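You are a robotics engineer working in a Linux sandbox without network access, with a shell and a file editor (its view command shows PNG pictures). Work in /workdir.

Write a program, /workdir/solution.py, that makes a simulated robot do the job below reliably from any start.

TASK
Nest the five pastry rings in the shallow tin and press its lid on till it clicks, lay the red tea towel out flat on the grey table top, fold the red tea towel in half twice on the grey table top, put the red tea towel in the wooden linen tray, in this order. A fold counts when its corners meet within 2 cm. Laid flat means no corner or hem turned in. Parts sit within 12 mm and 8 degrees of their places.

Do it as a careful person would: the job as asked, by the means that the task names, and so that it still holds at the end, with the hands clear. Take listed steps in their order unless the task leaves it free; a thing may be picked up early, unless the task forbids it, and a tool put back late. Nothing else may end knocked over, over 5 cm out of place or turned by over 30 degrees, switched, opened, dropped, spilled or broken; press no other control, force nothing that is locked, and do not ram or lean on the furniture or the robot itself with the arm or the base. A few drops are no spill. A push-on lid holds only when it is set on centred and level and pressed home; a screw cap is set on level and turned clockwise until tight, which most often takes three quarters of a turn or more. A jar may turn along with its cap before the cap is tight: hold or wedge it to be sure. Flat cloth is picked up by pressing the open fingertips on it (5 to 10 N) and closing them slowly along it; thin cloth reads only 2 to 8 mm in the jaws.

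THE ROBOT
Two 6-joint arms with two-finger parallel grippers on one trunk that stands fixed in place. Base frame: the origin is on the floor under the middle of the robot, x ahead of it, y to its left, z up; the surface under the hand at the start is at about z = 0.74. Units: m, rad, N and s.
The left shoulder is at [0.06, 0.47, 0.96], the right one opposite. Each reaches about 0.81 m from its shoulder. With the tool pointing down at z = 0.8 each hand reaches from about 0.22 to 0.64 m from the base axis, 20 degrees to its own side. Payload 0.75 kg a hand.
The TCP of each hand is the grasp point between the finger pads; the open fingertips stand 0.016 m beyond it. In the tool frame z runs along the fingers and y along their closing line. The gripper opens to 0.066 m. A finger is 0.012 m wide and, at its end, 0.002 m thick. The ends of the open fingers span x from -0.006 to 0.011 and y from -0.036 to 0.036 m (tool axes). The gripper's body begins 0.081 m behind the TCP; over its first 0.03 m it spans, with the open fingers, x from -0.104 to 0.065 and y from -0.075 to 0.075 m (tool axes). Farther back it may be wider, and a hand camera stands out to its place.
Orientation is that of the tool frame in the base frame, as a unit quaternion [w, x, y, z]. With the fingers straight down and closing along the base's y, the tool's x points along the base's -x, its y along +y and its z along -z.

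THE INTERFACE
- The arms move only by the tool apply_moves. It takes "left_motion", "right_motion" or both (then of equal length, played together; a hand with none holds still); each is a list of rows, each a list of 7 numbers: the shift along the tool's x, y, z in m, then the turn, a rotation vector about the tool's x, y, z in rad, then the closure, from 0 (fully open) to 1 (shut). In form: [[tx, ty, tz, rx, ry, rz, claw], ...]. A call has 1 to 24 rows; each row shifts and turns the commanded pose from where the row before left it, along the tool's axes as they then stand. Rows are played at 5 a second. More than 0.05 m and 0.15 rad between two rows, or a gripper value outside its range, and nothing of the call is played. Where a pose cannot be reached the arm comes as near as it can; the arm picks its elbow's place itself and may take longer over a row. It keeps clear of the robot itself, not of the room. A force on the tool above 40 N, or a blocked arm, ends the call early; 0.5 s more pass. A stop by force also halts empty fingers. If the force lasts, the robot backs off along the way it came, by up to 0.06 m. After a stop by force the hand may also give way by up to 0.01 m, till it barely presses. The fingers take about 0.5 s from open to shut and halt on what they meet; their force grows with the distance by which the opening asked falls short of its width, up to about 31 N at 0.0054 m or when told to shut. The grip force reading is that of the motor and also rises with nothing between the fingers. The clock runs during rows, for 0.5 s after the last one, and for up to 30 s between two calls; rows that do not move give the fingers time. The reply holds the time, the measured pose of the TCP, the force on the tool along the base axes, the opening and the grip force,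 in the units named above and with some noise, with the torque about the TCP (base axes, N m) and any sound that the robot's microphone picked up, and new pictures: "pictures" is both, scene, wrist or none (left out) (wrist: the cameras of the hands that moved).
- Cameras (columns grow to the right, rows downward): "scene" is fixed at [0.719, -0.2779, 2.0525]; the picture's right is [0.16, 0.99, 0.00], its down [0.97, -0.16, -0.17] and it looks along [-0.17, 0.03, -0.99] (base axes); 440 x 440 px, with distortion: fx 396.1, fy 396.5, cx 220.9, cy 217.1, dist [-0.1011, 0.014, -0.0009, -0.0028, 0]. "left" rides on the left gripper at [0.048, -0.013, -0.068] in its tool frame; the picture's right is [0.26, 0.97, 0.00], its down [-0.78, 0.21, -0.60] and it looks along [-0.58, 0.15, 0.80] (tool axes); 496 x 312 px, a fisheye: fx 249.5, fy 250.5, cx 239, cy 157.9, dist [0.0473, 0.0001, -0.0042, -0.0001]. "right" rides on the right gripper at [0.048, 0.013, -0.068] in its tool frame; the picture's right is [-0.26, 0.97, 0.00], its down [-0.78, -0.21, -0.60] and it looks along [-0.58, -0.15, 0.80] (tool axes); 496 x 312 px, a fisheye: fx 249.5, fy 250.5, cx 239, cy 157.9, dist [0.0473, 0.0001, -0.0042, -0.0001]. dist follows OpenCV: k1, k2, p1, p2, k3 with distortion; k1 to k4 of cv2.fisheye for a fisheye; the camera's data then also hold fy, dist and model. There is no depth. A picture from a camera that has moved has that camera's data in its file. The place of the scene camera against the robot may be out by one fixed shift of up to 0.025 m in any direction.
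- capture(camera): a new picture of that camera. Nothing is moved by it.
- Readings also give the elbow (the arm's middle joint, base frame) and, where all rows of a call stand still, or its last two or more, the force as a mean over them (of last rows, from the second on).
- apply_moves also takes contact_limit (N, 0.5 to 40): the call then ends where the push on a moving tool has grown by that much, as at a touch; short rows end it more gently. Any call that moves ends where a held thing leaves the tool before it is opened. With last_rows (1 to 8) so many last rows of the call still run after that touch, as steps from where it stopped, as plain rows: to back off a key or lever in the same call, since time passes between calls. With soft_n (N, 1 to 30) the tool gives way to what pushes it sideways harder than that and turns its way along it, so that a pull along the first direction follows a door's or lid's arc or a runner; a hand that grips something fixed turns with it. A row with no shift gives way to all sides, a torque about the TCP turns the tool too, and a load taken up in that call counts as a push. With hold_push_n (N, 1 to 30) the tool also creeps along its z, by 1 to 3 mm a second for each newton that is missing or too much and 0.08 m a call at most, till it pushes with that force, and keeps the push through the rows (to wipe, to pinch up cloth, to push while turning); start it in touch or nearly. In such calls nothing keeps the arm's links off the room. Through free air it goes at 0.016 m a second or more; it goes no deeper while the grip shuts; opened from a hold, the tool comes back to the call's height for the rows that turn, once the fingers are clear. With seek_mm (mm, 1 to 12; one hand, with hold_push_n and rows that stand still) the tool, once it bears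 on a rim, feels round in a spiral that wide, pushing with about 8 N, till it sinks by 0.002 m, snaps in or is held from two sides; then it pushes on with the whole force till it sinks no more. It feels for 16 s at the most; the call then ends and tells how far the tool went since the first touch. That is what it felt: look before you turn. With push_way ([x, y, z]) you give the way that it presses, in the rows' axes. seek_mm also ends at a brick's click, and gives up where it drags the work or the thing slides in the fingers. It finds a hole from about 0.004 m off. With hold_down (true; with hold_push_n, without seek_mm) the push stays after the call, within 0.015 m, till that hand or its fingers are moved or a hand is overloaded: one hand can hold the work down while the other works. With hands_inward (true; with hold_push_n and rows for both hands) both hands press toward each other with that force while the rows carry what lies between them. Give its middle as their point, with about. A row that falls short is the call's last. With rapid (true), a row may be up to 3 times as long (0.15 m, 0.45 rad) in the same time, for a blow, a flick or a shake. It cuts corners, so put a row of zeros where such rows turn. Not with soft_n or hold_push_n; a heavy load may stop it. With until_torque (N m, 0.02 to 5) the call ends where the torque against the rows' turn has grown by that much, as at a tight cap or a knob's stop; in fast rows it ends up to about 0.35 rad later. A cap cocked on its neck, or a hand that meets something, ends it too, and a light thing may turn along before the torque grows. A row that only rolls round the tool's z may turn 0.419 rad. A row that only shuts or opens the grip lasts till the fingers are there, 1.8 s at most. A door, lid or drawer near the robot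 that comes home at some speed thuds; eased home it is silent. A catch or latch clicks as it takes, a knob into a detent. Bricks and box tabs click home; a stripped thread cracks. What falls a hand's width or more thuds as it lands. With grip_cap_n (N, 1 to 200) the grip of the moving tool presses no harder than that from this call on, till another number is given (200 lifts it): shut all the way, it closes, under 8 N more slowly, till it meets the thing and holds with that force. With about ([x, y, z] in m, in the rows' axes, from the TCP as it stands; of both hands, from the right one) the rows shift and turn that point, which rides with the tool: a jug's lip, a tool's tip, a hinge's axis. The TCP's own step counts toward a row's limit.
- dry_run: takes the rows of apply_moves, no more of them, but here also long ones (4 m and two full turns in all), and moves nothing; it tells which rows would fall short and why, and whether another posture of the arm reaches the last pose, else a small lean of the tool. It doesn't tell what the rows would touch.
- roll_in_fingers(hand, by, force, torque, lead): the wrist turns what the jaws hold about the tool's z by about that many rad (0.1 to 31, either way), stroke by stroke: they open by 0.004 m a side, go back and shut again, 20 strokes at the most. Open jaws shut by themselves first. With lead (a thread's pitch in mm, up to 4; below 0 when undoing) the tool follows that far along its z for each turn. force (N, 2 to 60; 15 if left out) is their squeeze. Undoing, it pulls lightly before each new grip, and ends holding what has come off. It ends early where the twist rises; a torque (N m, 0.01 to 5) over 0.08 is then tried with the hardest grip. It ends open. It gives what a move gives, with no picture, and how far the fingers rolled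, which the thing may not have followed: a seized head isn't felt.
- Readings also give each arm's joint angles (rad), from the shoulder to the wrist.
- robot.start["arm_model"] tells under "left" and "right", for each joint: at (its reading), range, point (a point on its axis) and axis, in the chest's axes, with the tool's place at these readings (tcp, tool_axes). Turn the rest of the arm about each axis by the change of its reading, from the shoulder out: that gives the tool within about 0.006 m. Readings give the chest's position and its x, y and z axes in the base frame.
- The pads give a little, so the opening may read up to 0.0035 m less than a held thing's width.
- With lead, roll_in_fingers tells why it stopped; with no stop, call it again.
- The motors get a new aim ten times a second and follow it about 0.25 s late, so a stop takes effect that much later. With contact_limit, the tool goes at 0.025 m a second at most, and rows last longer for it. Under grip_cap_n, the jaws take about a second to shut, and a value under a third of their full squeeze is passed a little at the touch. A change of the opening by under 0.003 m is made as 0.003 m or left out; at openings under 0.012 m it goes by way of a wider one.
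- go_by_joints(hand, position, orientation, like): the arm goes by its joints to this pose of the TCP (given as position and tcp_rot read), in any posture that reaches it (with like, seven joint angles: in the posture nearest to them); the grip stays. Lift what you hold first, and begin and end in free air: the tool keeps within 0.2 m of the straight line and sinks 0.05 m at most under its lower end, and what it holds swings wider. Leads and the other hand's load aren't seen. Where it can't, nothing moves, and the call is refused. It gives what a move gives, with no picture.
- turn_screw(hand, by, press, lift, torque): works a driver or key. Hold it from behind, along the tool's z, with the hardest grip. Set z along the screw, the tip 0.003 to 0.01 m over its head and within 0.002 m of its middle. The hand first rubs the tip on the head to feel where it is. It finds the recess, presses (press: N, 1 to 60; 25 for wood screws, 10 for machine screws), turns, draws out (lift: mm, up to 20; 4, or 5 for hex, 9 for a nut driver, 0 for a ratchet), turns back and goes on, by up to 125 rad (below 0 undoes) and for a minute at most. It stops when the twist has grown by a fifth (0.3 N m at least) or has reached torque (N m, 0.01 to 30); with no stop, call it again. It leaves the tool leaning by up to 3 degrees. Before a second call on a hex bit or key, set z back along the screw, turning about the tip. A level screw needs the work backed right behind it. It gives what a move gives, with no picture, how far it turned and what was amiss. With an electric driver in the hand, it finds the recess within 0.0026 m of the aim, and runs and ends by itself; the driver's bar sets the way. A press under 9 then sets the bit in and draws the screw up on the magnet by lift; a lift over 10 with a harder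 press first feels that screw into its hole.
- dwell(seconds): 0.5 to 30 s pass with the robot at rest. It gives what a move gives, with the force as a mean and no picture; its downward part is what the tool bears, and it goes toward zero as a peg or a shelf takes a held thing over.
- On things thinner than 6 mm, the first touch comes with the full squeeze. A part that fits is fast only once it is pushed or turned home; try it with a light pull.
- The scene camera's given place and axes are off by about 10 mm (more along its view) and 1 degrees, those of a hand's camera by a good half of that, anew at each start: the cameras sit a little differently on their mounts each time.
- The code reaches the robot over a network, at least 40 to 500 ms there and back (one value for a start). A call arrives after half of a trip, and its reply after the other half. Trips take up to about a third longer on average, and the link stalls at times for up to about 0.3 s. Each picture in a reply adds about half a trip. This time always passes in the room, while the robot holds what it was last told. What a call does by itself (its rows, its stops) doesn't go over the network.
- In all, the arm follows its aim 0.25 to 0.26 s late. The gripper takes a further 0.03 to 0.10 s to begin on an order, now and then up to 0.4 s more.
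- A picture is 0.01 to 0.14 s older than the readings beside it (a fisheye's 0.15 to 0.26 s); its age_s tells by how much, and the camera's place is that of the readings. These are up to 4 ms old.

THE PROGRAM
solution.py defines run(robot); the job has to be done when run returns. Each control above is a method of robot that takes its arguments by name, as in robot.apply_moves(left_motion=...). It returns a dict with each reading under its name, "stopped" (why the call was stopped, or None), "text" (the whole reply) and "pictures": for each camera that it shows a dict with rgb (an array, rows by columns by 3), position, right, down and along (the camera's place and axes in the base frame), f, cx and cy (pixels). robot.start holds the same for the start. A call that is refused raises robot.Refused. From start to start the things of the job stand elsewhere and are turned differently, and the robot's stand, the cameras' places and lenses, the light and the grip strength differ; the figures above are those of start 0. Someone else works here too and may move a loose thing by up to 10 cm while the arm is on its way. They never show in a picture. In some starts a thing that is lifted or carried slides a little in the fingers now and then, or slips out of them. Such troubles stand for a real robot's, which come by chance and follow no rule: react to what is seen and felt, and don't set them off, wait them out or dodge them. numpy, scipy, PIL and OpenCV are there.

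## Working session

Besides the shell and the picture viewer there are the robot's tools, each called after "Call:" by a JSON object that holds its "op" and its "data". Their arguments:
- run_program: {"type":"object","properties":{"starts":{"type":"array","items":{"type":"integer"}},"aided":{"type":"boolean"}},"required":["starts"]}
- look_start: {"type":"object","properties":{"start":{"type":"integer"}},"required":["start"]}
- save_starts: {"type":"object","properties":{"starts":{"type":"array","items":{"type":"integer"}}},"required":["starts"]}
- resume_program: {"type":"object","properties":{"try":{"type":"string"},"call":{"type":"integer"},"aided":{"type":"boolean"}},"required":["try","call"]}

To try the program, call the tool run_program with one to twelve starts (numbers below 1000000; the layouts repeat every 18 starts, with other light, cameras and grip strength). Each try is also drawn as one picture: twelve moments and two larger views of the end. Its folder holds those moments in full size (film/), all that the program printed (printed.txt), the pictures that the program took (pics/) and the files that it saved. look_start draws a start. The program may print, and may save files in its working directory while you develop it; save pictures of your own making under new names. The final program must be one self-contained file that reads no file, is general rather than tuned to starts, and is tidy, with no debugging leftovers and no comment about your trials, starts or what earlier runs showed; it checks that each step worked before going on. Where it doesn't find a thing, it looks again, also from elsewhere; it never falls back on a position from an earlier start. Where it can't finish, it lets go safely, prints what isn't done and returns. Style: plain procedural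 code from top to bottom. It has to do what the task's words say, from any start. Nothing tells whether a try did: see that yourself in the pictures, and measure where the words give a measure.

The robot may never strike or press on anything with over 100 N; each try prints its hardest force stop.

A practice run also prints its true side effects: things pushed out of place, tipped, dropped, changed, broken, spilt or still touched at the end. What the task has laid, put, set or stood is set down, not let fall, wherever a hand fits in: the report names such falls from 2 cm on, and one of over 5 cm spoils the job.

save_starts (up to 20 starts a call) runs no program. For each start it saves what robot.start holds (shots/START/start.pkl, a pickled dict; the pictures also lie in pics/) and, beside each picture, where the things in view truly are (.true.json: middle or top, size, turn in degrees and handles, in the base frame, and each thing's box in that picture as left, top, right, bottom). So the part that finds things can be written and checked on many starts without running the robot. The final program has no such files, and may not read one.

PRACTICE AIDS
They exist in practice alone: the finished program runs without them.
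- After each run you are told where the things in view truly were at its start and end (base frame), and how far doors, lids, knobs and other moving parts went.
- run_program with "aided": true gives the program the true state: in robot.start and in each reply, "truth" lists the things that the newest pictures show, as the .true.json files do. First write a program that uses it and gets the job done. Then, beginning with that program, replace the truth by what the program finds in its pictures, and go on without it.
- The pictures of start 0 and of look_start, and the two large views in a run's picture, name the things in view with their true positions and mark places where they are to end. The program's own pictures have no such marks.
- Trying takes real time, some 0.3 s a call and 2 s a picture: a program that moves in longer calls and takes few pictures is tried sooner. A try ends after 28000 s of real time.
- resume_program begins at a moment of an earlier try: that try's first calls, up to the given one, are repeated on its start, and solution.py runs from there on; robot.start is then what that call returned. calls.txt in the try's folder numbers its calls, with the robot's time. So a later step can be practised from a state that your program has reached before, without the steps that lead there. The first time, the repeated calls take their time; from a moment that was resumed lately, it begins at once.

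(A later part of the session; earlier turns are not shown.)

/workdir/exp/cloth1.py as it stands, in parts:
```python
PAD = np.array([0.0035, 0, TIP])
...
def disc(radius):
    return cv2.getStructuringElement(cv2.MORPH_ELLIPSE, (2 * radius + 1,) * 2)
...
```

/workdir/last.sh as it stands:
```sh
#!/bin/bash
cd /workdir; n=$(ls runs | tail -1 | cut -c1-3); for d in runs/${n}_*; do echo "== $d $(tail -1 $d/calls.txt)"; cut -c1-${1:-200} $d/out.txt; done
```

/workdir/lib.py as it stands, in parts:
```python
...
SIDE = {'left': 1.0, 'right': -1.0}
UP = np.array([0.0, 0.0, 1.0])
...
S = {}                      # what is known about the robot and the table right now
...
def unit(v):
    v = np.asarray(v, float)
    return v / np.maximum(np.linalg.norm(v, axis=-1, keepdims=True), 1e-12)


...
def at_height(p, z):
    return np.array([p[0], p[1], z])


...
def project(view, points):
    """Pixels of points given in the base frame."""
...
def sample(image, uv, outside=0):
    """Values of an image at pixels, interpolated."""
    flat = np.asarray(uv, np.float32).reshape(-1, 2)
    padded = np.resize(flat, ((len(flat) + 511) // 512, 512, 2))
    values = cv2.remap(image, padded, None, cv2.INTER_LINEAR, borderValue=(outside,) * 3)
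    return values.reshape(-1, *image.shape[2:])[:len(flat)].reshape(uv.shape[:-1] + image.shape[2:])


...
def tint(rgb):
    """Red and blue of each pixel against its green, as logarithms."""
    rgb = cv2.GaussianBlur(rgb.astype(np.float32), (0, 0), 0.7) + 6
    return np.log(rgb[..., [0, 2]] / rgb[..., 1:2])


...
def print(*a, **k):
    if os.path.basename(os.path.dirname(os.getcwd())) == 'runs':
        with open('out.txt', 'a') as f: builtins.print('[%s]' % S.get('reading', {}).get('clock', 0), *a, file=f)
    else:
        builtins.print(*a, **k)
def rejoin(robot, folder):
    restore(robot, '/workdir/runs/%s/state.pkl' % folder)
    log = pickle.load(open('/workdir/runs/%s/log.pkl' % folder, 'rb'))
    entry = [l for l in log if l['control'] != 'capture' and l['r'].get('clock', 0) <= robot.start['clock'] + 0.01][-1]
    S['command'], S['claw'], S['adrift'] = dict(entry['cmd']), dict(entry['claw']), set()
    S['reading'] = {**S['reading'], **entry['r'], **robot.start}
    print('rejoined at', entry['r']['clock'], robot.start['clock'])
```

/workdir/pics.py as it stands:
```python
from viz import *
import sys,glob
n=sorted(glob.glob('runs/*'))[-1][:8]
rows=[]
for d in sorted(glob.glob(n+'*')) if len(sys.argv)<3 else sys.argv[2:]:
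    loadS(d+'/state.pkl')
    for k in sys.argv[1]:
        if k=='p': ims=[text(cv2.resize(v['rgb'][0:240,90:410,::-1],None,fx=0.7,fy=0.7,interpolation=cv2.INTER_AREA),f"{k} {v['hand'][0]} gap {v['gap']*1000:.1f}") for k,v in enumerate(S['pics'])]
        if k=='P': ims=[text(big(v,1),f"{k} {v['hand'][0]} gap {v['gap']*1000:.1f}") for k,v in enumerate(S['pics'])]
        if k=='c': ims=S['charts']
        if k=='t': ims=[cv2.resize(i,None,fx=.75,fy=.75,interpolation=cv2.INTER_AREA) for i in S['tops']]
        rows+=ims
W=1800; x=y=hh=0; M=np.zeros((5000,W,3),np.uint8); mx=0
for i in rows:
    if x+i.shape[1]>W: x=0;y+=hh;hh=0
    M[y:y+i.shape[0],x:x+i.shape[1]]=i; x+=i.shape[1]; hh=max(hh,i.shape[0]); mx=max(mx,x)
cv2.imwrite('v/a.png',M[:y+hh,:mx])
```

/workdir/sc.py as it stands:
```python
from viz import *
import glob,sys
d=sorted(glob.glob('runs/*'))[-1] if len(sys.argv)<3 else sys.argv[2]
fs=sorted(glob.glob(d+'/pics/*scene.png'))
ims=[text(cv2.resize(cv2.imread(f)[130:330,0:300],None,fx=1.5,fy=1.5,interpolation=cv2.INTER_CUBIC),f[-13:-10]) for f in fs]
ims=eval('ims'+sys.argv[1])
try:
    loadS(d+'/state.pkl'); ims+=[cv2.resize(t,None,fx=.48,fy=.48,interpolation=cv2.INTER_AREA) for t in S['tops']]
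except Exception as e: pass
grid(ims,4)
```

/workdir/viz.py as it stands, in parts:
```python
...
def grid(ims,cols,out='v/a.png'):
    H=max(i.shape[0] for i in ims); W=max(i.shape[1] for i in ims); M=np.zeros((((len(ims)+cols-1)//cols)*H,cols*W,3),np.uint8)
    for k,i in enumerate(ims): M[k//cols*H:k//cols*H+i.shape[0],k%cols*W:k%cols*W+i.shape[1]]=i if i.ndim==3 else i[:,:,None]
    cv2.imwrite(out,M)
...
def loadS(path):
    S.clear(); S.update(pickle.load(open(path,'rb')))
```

```bash
cd /workdir && ./last.sh 200 ; python3 sc.py '[2:]'; cp v/a.png v/b.png; python3 pics.py P; python3 -c "
import cv2,numpy as np
a,b=cv2.imread('v/a.png'),cv2.imread('v/b.png')
a=cv2.copyMakeBorder(a,0,0,0,1800-a.shape[1],0); cv2.imwrite('v/a.png',cv2.resize(np.vstack([b,a]),None,fx=.85,fy=.85,interpolation=cv2.INTER_AREA))"
```

```text
== runs/024_start7 152 290.7 s capture
[184.0] rejoined at 183.7 184.0
[192.6] flat towel [[0.225, 0.056, 0.741], [0.222, -0.294, 0.741], [0.731, -0.308, 0.743], [0.735, 0.045, 0.741]] open 1.0 top 0.751 sides [0.35  0.509 0.353 0.51 ] {}
[192.6] level axes right [ 0.4769 -0.287   0.743 ] -91.57551812644236 0 0.5002684403082842
[192.6] level axes left [0.4797 0.0365 0.743 ] -91.23559974391745 10 0.06995383661081944
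[204.6] press right 204.6 at [ 0.4781 -0.29    0.7615] err [1.3 0.5 2.5] F [-7.7, -3.2, 10.3] gap 0.0538 0.2
[204.6] press left 204.6 at [0.4843 0.0316 0.7623] err [ 4.6 -4.3  2.9] F [7.0, -6.9, 12.2] gap 0.0538 0.1
[209.2] shut right 209.2 at [ 0.4802 -0.2892  0.7614] err [3.4 1.3 2.4] F [-5.5, -1.8, 9.0] gap 0.0085 3.1
[209.2] shut left 209.2 at [0.484  0.0311 0.7628] err [ 4.3 -4.8  3.4] F [-6.3, 6.9, 11.8] gap 0.0047 7.2
[220.3] lifted right 220.3 at [ 0.4769 -0.2905  0.781 ] err [ 0.1  0.  22. ] F [7.7, 4.1, -4.3] gap 0.0025 16.7
[220.3] lifted left 220.3 at [0.4803 0.0348 0.7845] err [ 0.6 -1.1 25.2] F [14.0, -13.5, -4.2] gap 0.0023 25.4
[220.3] pinched towel [[0.25, 0.061, 0.741], [0.239, -0.294, 0.741], [0.703, -0.31, 0.743], [0.713, 0.043, 0.741]] open 0.93 top 0.781 sides [0.355 0.464 0.353 0.463] {}
[220.3] saved mid at call 139 clock 220.3
[220.3] 0.16216158819094353
[220.3] least slack [np.float64(0.12), np.float64(0.49)]
[225.2] carried [array([-0.002, -0.001, -0.001]), array([-0.   , -0.   , -0.003])] [0.0025, 0.0025]
[225.2] hang towel [[0.428, 0.064, 0.8], [0.432, -0.29, 0.795], [0.445, -0.298, 0.798], [0.456, 0.049, 0.798]] open 0.07 top 1.053 sides [0.354 0.016 0.347 0.032] {}
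[225.2] saved mid_hang at call 140 clock 225.2
[225.2] least slack [np.float64(0.11), np.float64(0.15)]
[233.4] carried [array([ 0.001,  0.   , -0.004]), array([ 0.003,  0.   , -0.004])] [0.0025, 0.0025]
[233.4] turned towel [[0.217, -0.284, 0.774], [0.569, -0.29, 0.748], [0.586, -0.274, 0.757], [0.239, -0.279, 0.757]] open 0.07 top 1.009 sides [0.353 0.025 0.347 0.028] {}
[233.4] least slack [np.float64(0.13), np.float64(0.1)]
[237.1] laid towel [[0.237, -0.236, 0.741], [0.592, -0.235, 0.741], [0.608, -0.209, 0.741], [0.257, -0.235, 0.741]] open 0.5 top 0.777 sides [0.355 0.031 0.352 0.02 ] {}
[242.4] fold 1 towel [[0.239, -0.235, 0.741], [0.593, -0.235, 0.741], [0.61, -0.208, 0.741], [0.258, -0.233, 0.741]] open 0.52 top 0.758 sides [0.354 0.032 0.353 0.019] {}
[249.8] fold 1 towel [[0.239, -0.235, 0.741], [0.593, -0.235, 0.741], [0.61, -0.208, 0.741], [0.258, -0.233, 0.741]] open 0.52 top 0.758 sides [0.354 0.032 0.353 0.019] {}
[249.8] saved half at call 147 clock 249.8
[249.8] level axes right [ 0.4244 -0.2098  0.743 ] -87.97196000838697 0 0.5184389226516951
[249.8] level axes left [0.4169 0.0001 0.743 ] -87.97196000838697 4 0.06930219124211212
[262.5] press right 262.5 at [ 0.4268 -0.2133  0.762 ] err [ 2.3 -0.   3. ] F [-4.3, -5.2, 11.0] gap 0.0545 0.0
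[262.5] press left 262.5 at [ 0.4205 -0.0066  0.7619] err [ 3.5 -4.3  2.7] F [3.9, -4.1, 13.8] gap 0.0544 0.1
[266.9] shut right 266.9 at [ 0.4261 -0.2105  0.7618] err [1.7 2.8 2.8] F [1.8, 1.8, 10.5] gap 0.0059 16.2
[266.9] shut left 266.9 at [ 0.4203 -0.0076  0.7621] err [ 3.3 -5.3  2.9] F [-6.8, 7.6, 12.6] gap 0.0041 8.3
[271.8] lifted right 271.8 at [ 0.425  -0.2119  0.783 ] err [ 0.5  1.4 24. ] F [4.6, 5.6, -4.8] gap 0.0058 16.9
[271.8] lifted left 271.8 at [ 0.4139 -0.0066  0.7841] err [-3.1 -4.3 24.9] F [11.2, -15.3, -5.0] gap 0.0022 25.0
[271.8] pinched towel [[0.264, -0.234, 0.741], [0.573, -0.23, 0.741], [0.593, -0.206, 0.741], [0.282, -0.234, 0.741]] open 0.45 top 0.783 sides [0.309 0.031 0.312 0.018] {}
[271.8] saved mid2 at call 157 clock 271.8
[271.8] 0.10212612674518474
[271.8] least slack [np.float64(0.11), np.float64(0.32)]
[276.9] carried [array([-0.001, -0.002,  0.021]), array([ 0.   ,  0.003, -0.006])] [0.0022, 0.0058]
[276.9] hang towel [[0.555, -0.202, 0.772], [0.562, -0.206, 0.772], [0.563, -0.203, 0.751], [0.56, -0.22, 0.785]] open 0.09 top 0.977 sides [0.008 0.021 0.038 0.023] {}
[276.9] saved mid_hang2 at call 158 clock 276.9
[276.9] least slack [np.float64(0.13), np.float64(0.44)]
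[280.1] laid towel [[0.446, -0.222, 0.741], [0.467, -0.23, 0.744], [0.485, -0.222, 0.741], [0.439, -0.236, 0.742]] open 0.26 top 0.774 sides [0.023 0.02  0.048 0.016] {}
[284.7] fold 2 towel [[0.447, -0.222, 0.741], [0.468, -0.23, 0.744], [0.485, -0.222, 0.741], [0.44, -0.236, 0.742]] open 0.28 top 0.773 sides [0.023 0.019 0.047 0.016] {}
[284.7] 0.047
[290.3] saved state at call 163 clock 290.3
```

View /workdir/v/a.png

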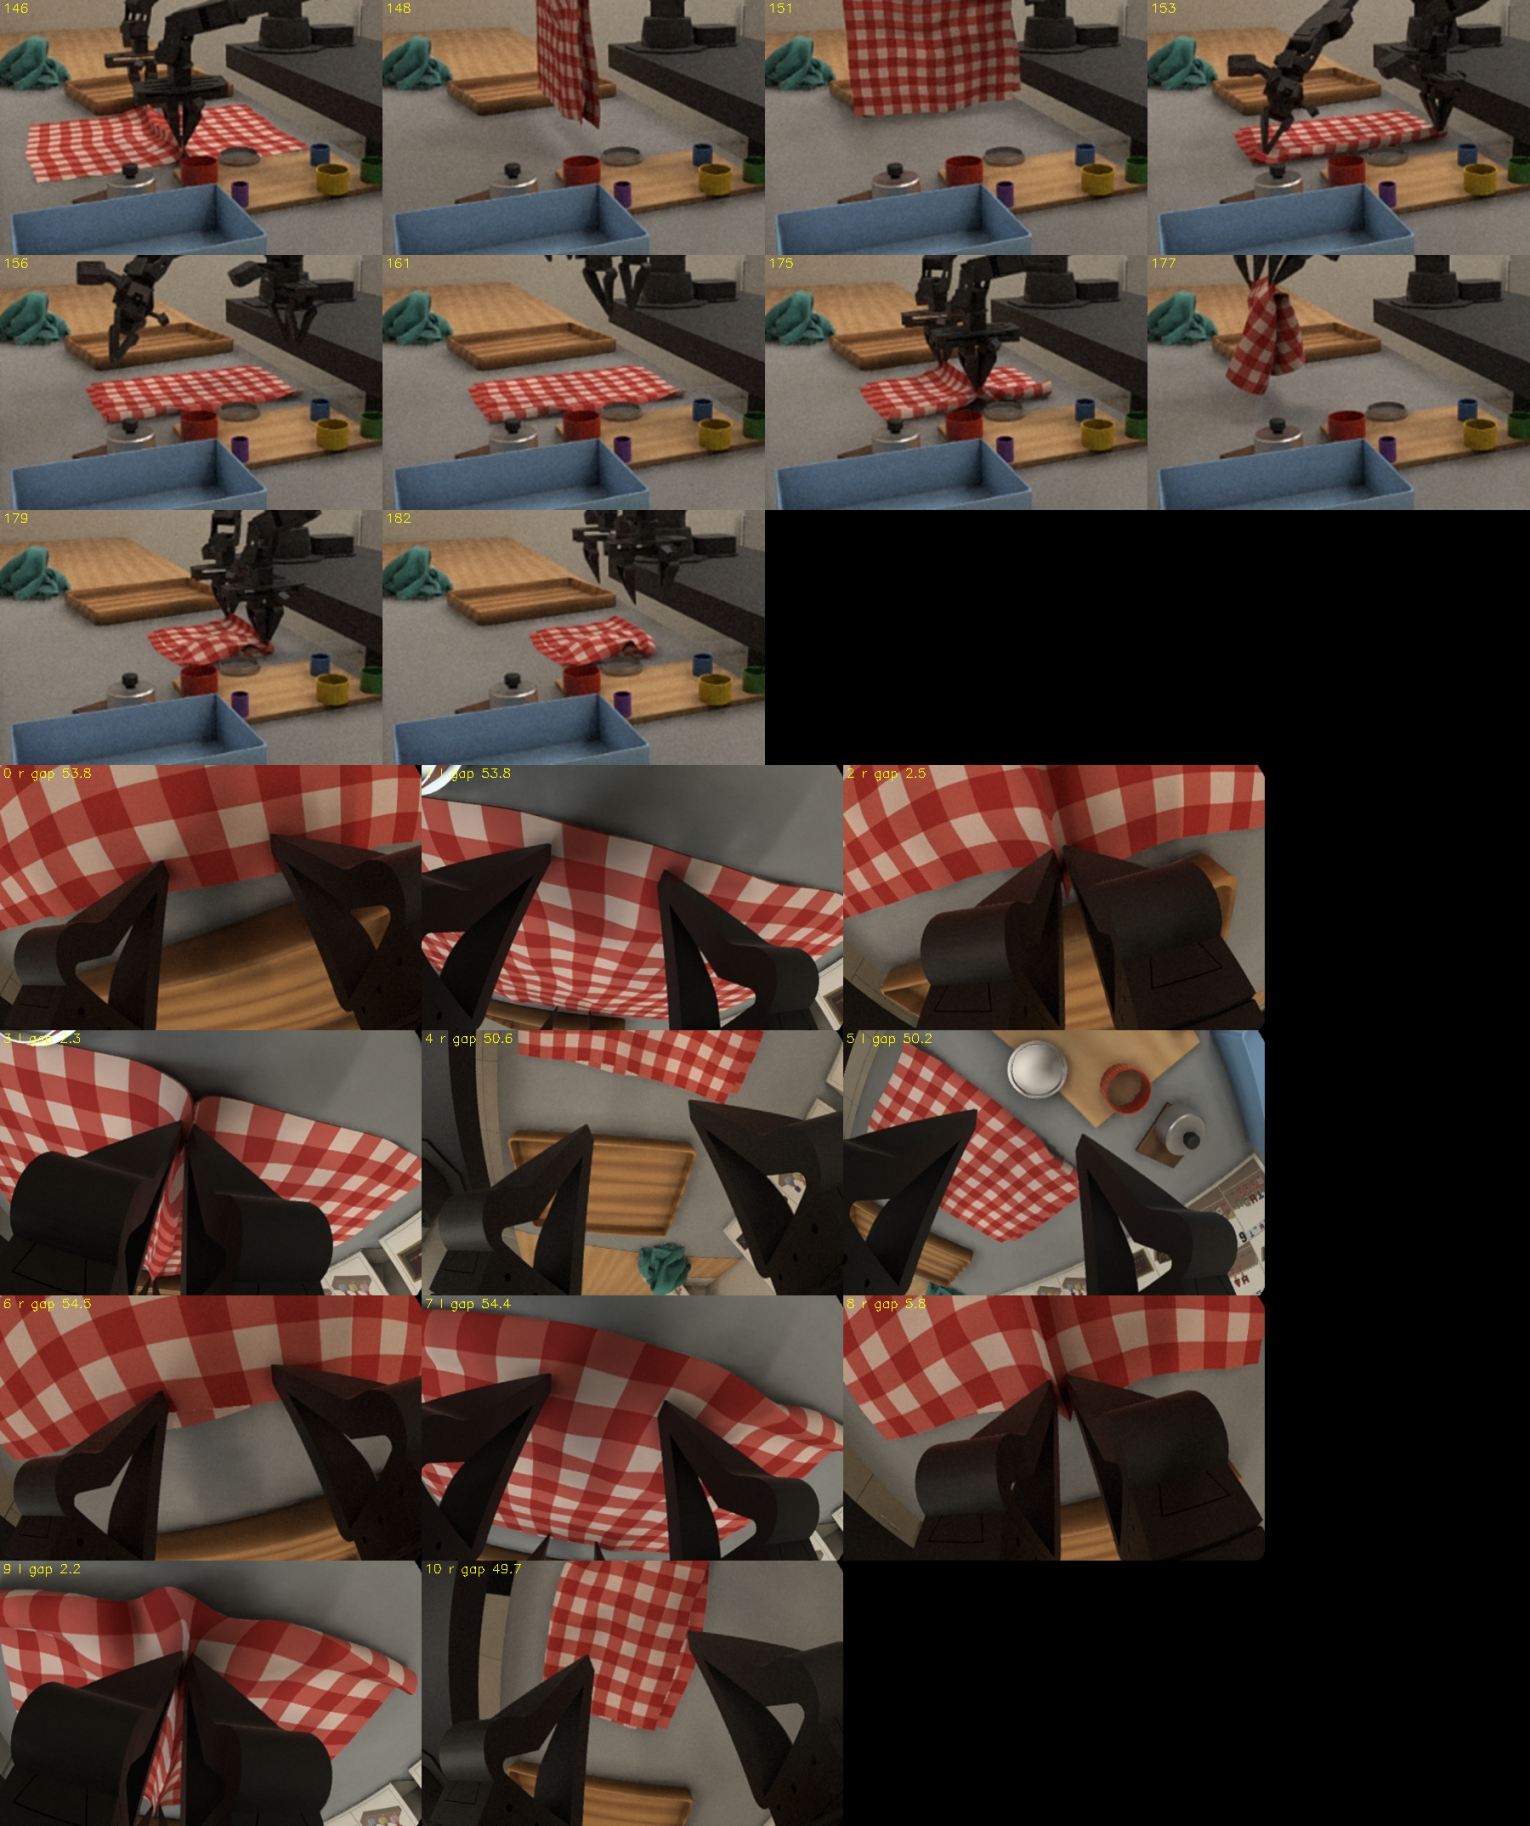

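```bash
cd /workdir
cat > exp/cloth4.py <<'E'
def redness(view):
    t = tint(view['rgb']) - S['grey'][view['hand']]
    return t[..., 0] + 0.6 * t[..., 1], 1 - cv2.dilate(S['fingers'][view['hand']], disc(3)).astype(np.float32)
def profile(view, origin, along, inward, span, depth, z):
    s = np.arange(span[0], span[1], 0.0005); d = np.arange(depth[0], depth[1], 0.001)
    P = at_height(origin, z) + s[None, :, None] * along + d[:, None, None] * inward
    uv = project(view, P)
    red, _ = redness(view)
    free = sample(cv2.erode((view['rgb'][:, :, 0] > 55).astype(np.float32), disc(2)), uv) > 0.99
    return s, sample(red, uv), free
def phase(view, origin, along, inward, span, depth, z, period=0.04):
    s, r, w = profile(view, origin, along, inward, span, depth, z)
    # fit r = row constant + amplitude * square wave
    best = []
    w = w.astype(float); n = np.maximum(w.sum(1, keepdims=True), 1)
    r = (r - (r * w).sum(1, keepdims=True) / n) * w
    shifts = np.arange(0, period, 0.00025)
    for m in shifts:
        t = np.tanh(6 * np.sin(2 * np.pi * (s + m) / period))[None] * w
        t = (t - t.sum(1, keepdims=True) / n) * w
        best.append((r * t).sum() / np.sqrt((t * t).sum() * (r * r).sum() + 1e-9))
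    return shifts[np.argmax(best)], max(best)
E
cat > t35.py <<'E'
from viz import *
exec(''.join(open('exp/cloth%d.py'%k).read() for k in (1,2,3,4)))
loadS('runs/024_start7/state.pkl')
ims=[]
for k in (0,1,2,3,6,7,8,9):
    v=S['pics'][k]; p,R=v['tool']; tip=p+R@PAD; h=v['hand']
    along=unit(R[:,1]*[1,1,0]); along*=np.sign(along[0]); inward=np.cross(UP,along)*-SIDE[h]
    z=0.743
    s,r,w=profile(v,tip,along,inward,(-.1,.1),(-.04,.06),z)
    ims.append(np.clip(r*180*w,0,255).astype(np.uint8))
    print(k,h,tip,[np.round(phase(v,tip,along,inward,sp,(-.005,.03),z,per),4) for sp in ((-.07,.07),(-.08,-.025),(.025,.08)) for per in (0.04,)],[round(phase(v,tip,along,inward,(-.09,.09),(-.005,.03),z,per)[1],2) for per in (.038,.039,.04,.041,.042)])
grid([cv2.resize(i,None,fx=1.5,fy=3) for i in ims],2)
E
python3 t35.py
```

```text
0 right [ 0.4773 -0.2854  0.7452] [array([0.013 , 0.8602]), array([0.0145, 0.9024]), array([0.0122, 0.9467])] [np.float64(0.61), np.float64(0.73), np.float64(0.83), np.float64(0.87), np.float64(0.83)]
1 left [0.4846 0.0315 0.7461] [array([0.0198, 0.842 ]), array([0.0222, 0.9835]), array([0.02  , 0.9708])] [np.float64(0.7), np.float64(0.77), np.float64(0.83), np.float64(0.86), np.float64(0.83)]
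2 right [ 0.4762 -0.2859  0.765 ] [array([0.0372, 0.6603]), array([0.0353, 0.8661]), array([0.0388, 0.8795])] [np.float64(0.69), np.float64(0.72), np.float64(0.68), np.float64(0.6), np.float64(0.51)]
3 left [0.4803 0.0349 0.7688] [array([0.038 , 0.6174]), array([0.0353, 0.9127]), array([0.0002, 0.8311])] [np.float64(0.67), np.float64(0.67), np.float64(0.62), np.float64(0.54), np.float64(0.44)]
6 right [ 0.4257 -0.2087  0.7459] [array([0.0052, 0.8182]), array([0.0055, 0.9723]), array([0.0035, 0.9551])] [np.float64(0.64), np.float64(0.74), np.float64(0.81), np.float64(0.82), np.float64(0.75)]
7 left [ 0.4208 -0.0049  0.7459] [array([0.0342, 0.8318]), array([0.038 , 0.8729]), array([0.0255, 0.68  ])] [np.float64(0.48), np.float64(0.58), np.float64(0.67), np.float64(0.75), np.float64(0.81)]
8 right [ 0.4239 -0.2075  0.7668] [array([0.021 , 0.6156]), array([0.0202, 0.841 ]), array([0.0225, 0.9339])] [np.float64(0.61), np.float64(0.67), np.float64(0.66), np.float64(0.6), np.float64(0.52)]
9 left [ 0.414  -0.005   0.7677] [array([0.0122, 0.6089]), array([0.013, 0.734]), array([0.011 , 0.7847])] [np.float64(0.48), np.float64(0.57), np.float64(0.61), np.float64(0.62), np.float64(0.6)]
```

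View /workdir/v/a.png

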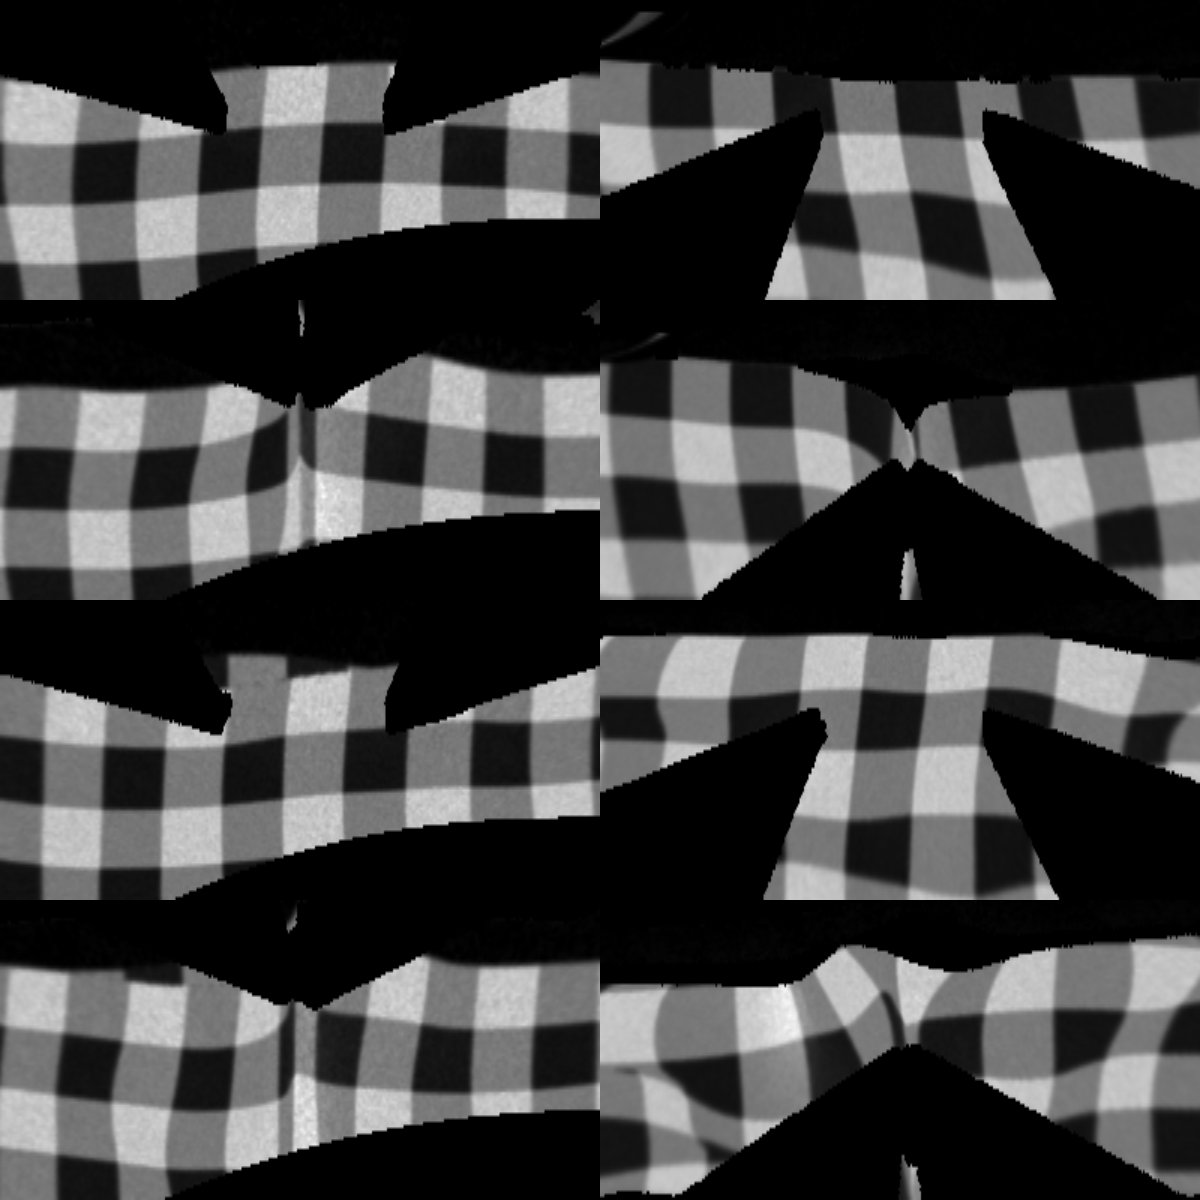

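```bash
cd /workdir && ls && wc -l src/*.py exp/*.py
```

```text
__pycache__
ba.py
build.sh
cal
cam.py
exp
last.sh
lib.py
mont.py
pics
pics.py
runs
sc.py
shots
solution.py
src
start0
t1.py
t10.py
t11.py
t2.py
t20.py
t21.py
t22.py
t23.py
t24.py
t25.py
t26.py
t3.py
t30.py
t31.py
t32.py
t33.py
t34.py
t35.py
t4.py
t5.py
t6.py
t7.py
t8.py
t9.py
tab.py
up.py
v
viz.py
  156 src/10_base.py
  119 src/20_motion.py
   75 src/30_camera.py
  141 src/40_calib.py
   58 exp/base0.py
  106 exp/base1.py
   71 exp/cloth0.py
  163 exp/cloth1.py
   49 exp/cloth2.py
   78 exp/cloth3.py
   22 exp/cloth4.py
   60 exp/dev.py
   27 exp/e1.py
   16 exp/e10.py
   24 exp/e11.py
   32 exp/e12.py
   41 exp/e13.py
   36 exp/e14.py
   35 exp/e15.py
   29 exp/e16.py
   23 exp/e17.py
   36 exp/e18.py
   39 exp/e19.py
   37 exp/e2.py
   26 exp/e3.py
   31 exp/e4.py
   31 exp/e5.py
   34 exp/e6.py
   13 exp/e7.py
    5 exp/e8.py
   27 exp/e9.py
 1640 total
```

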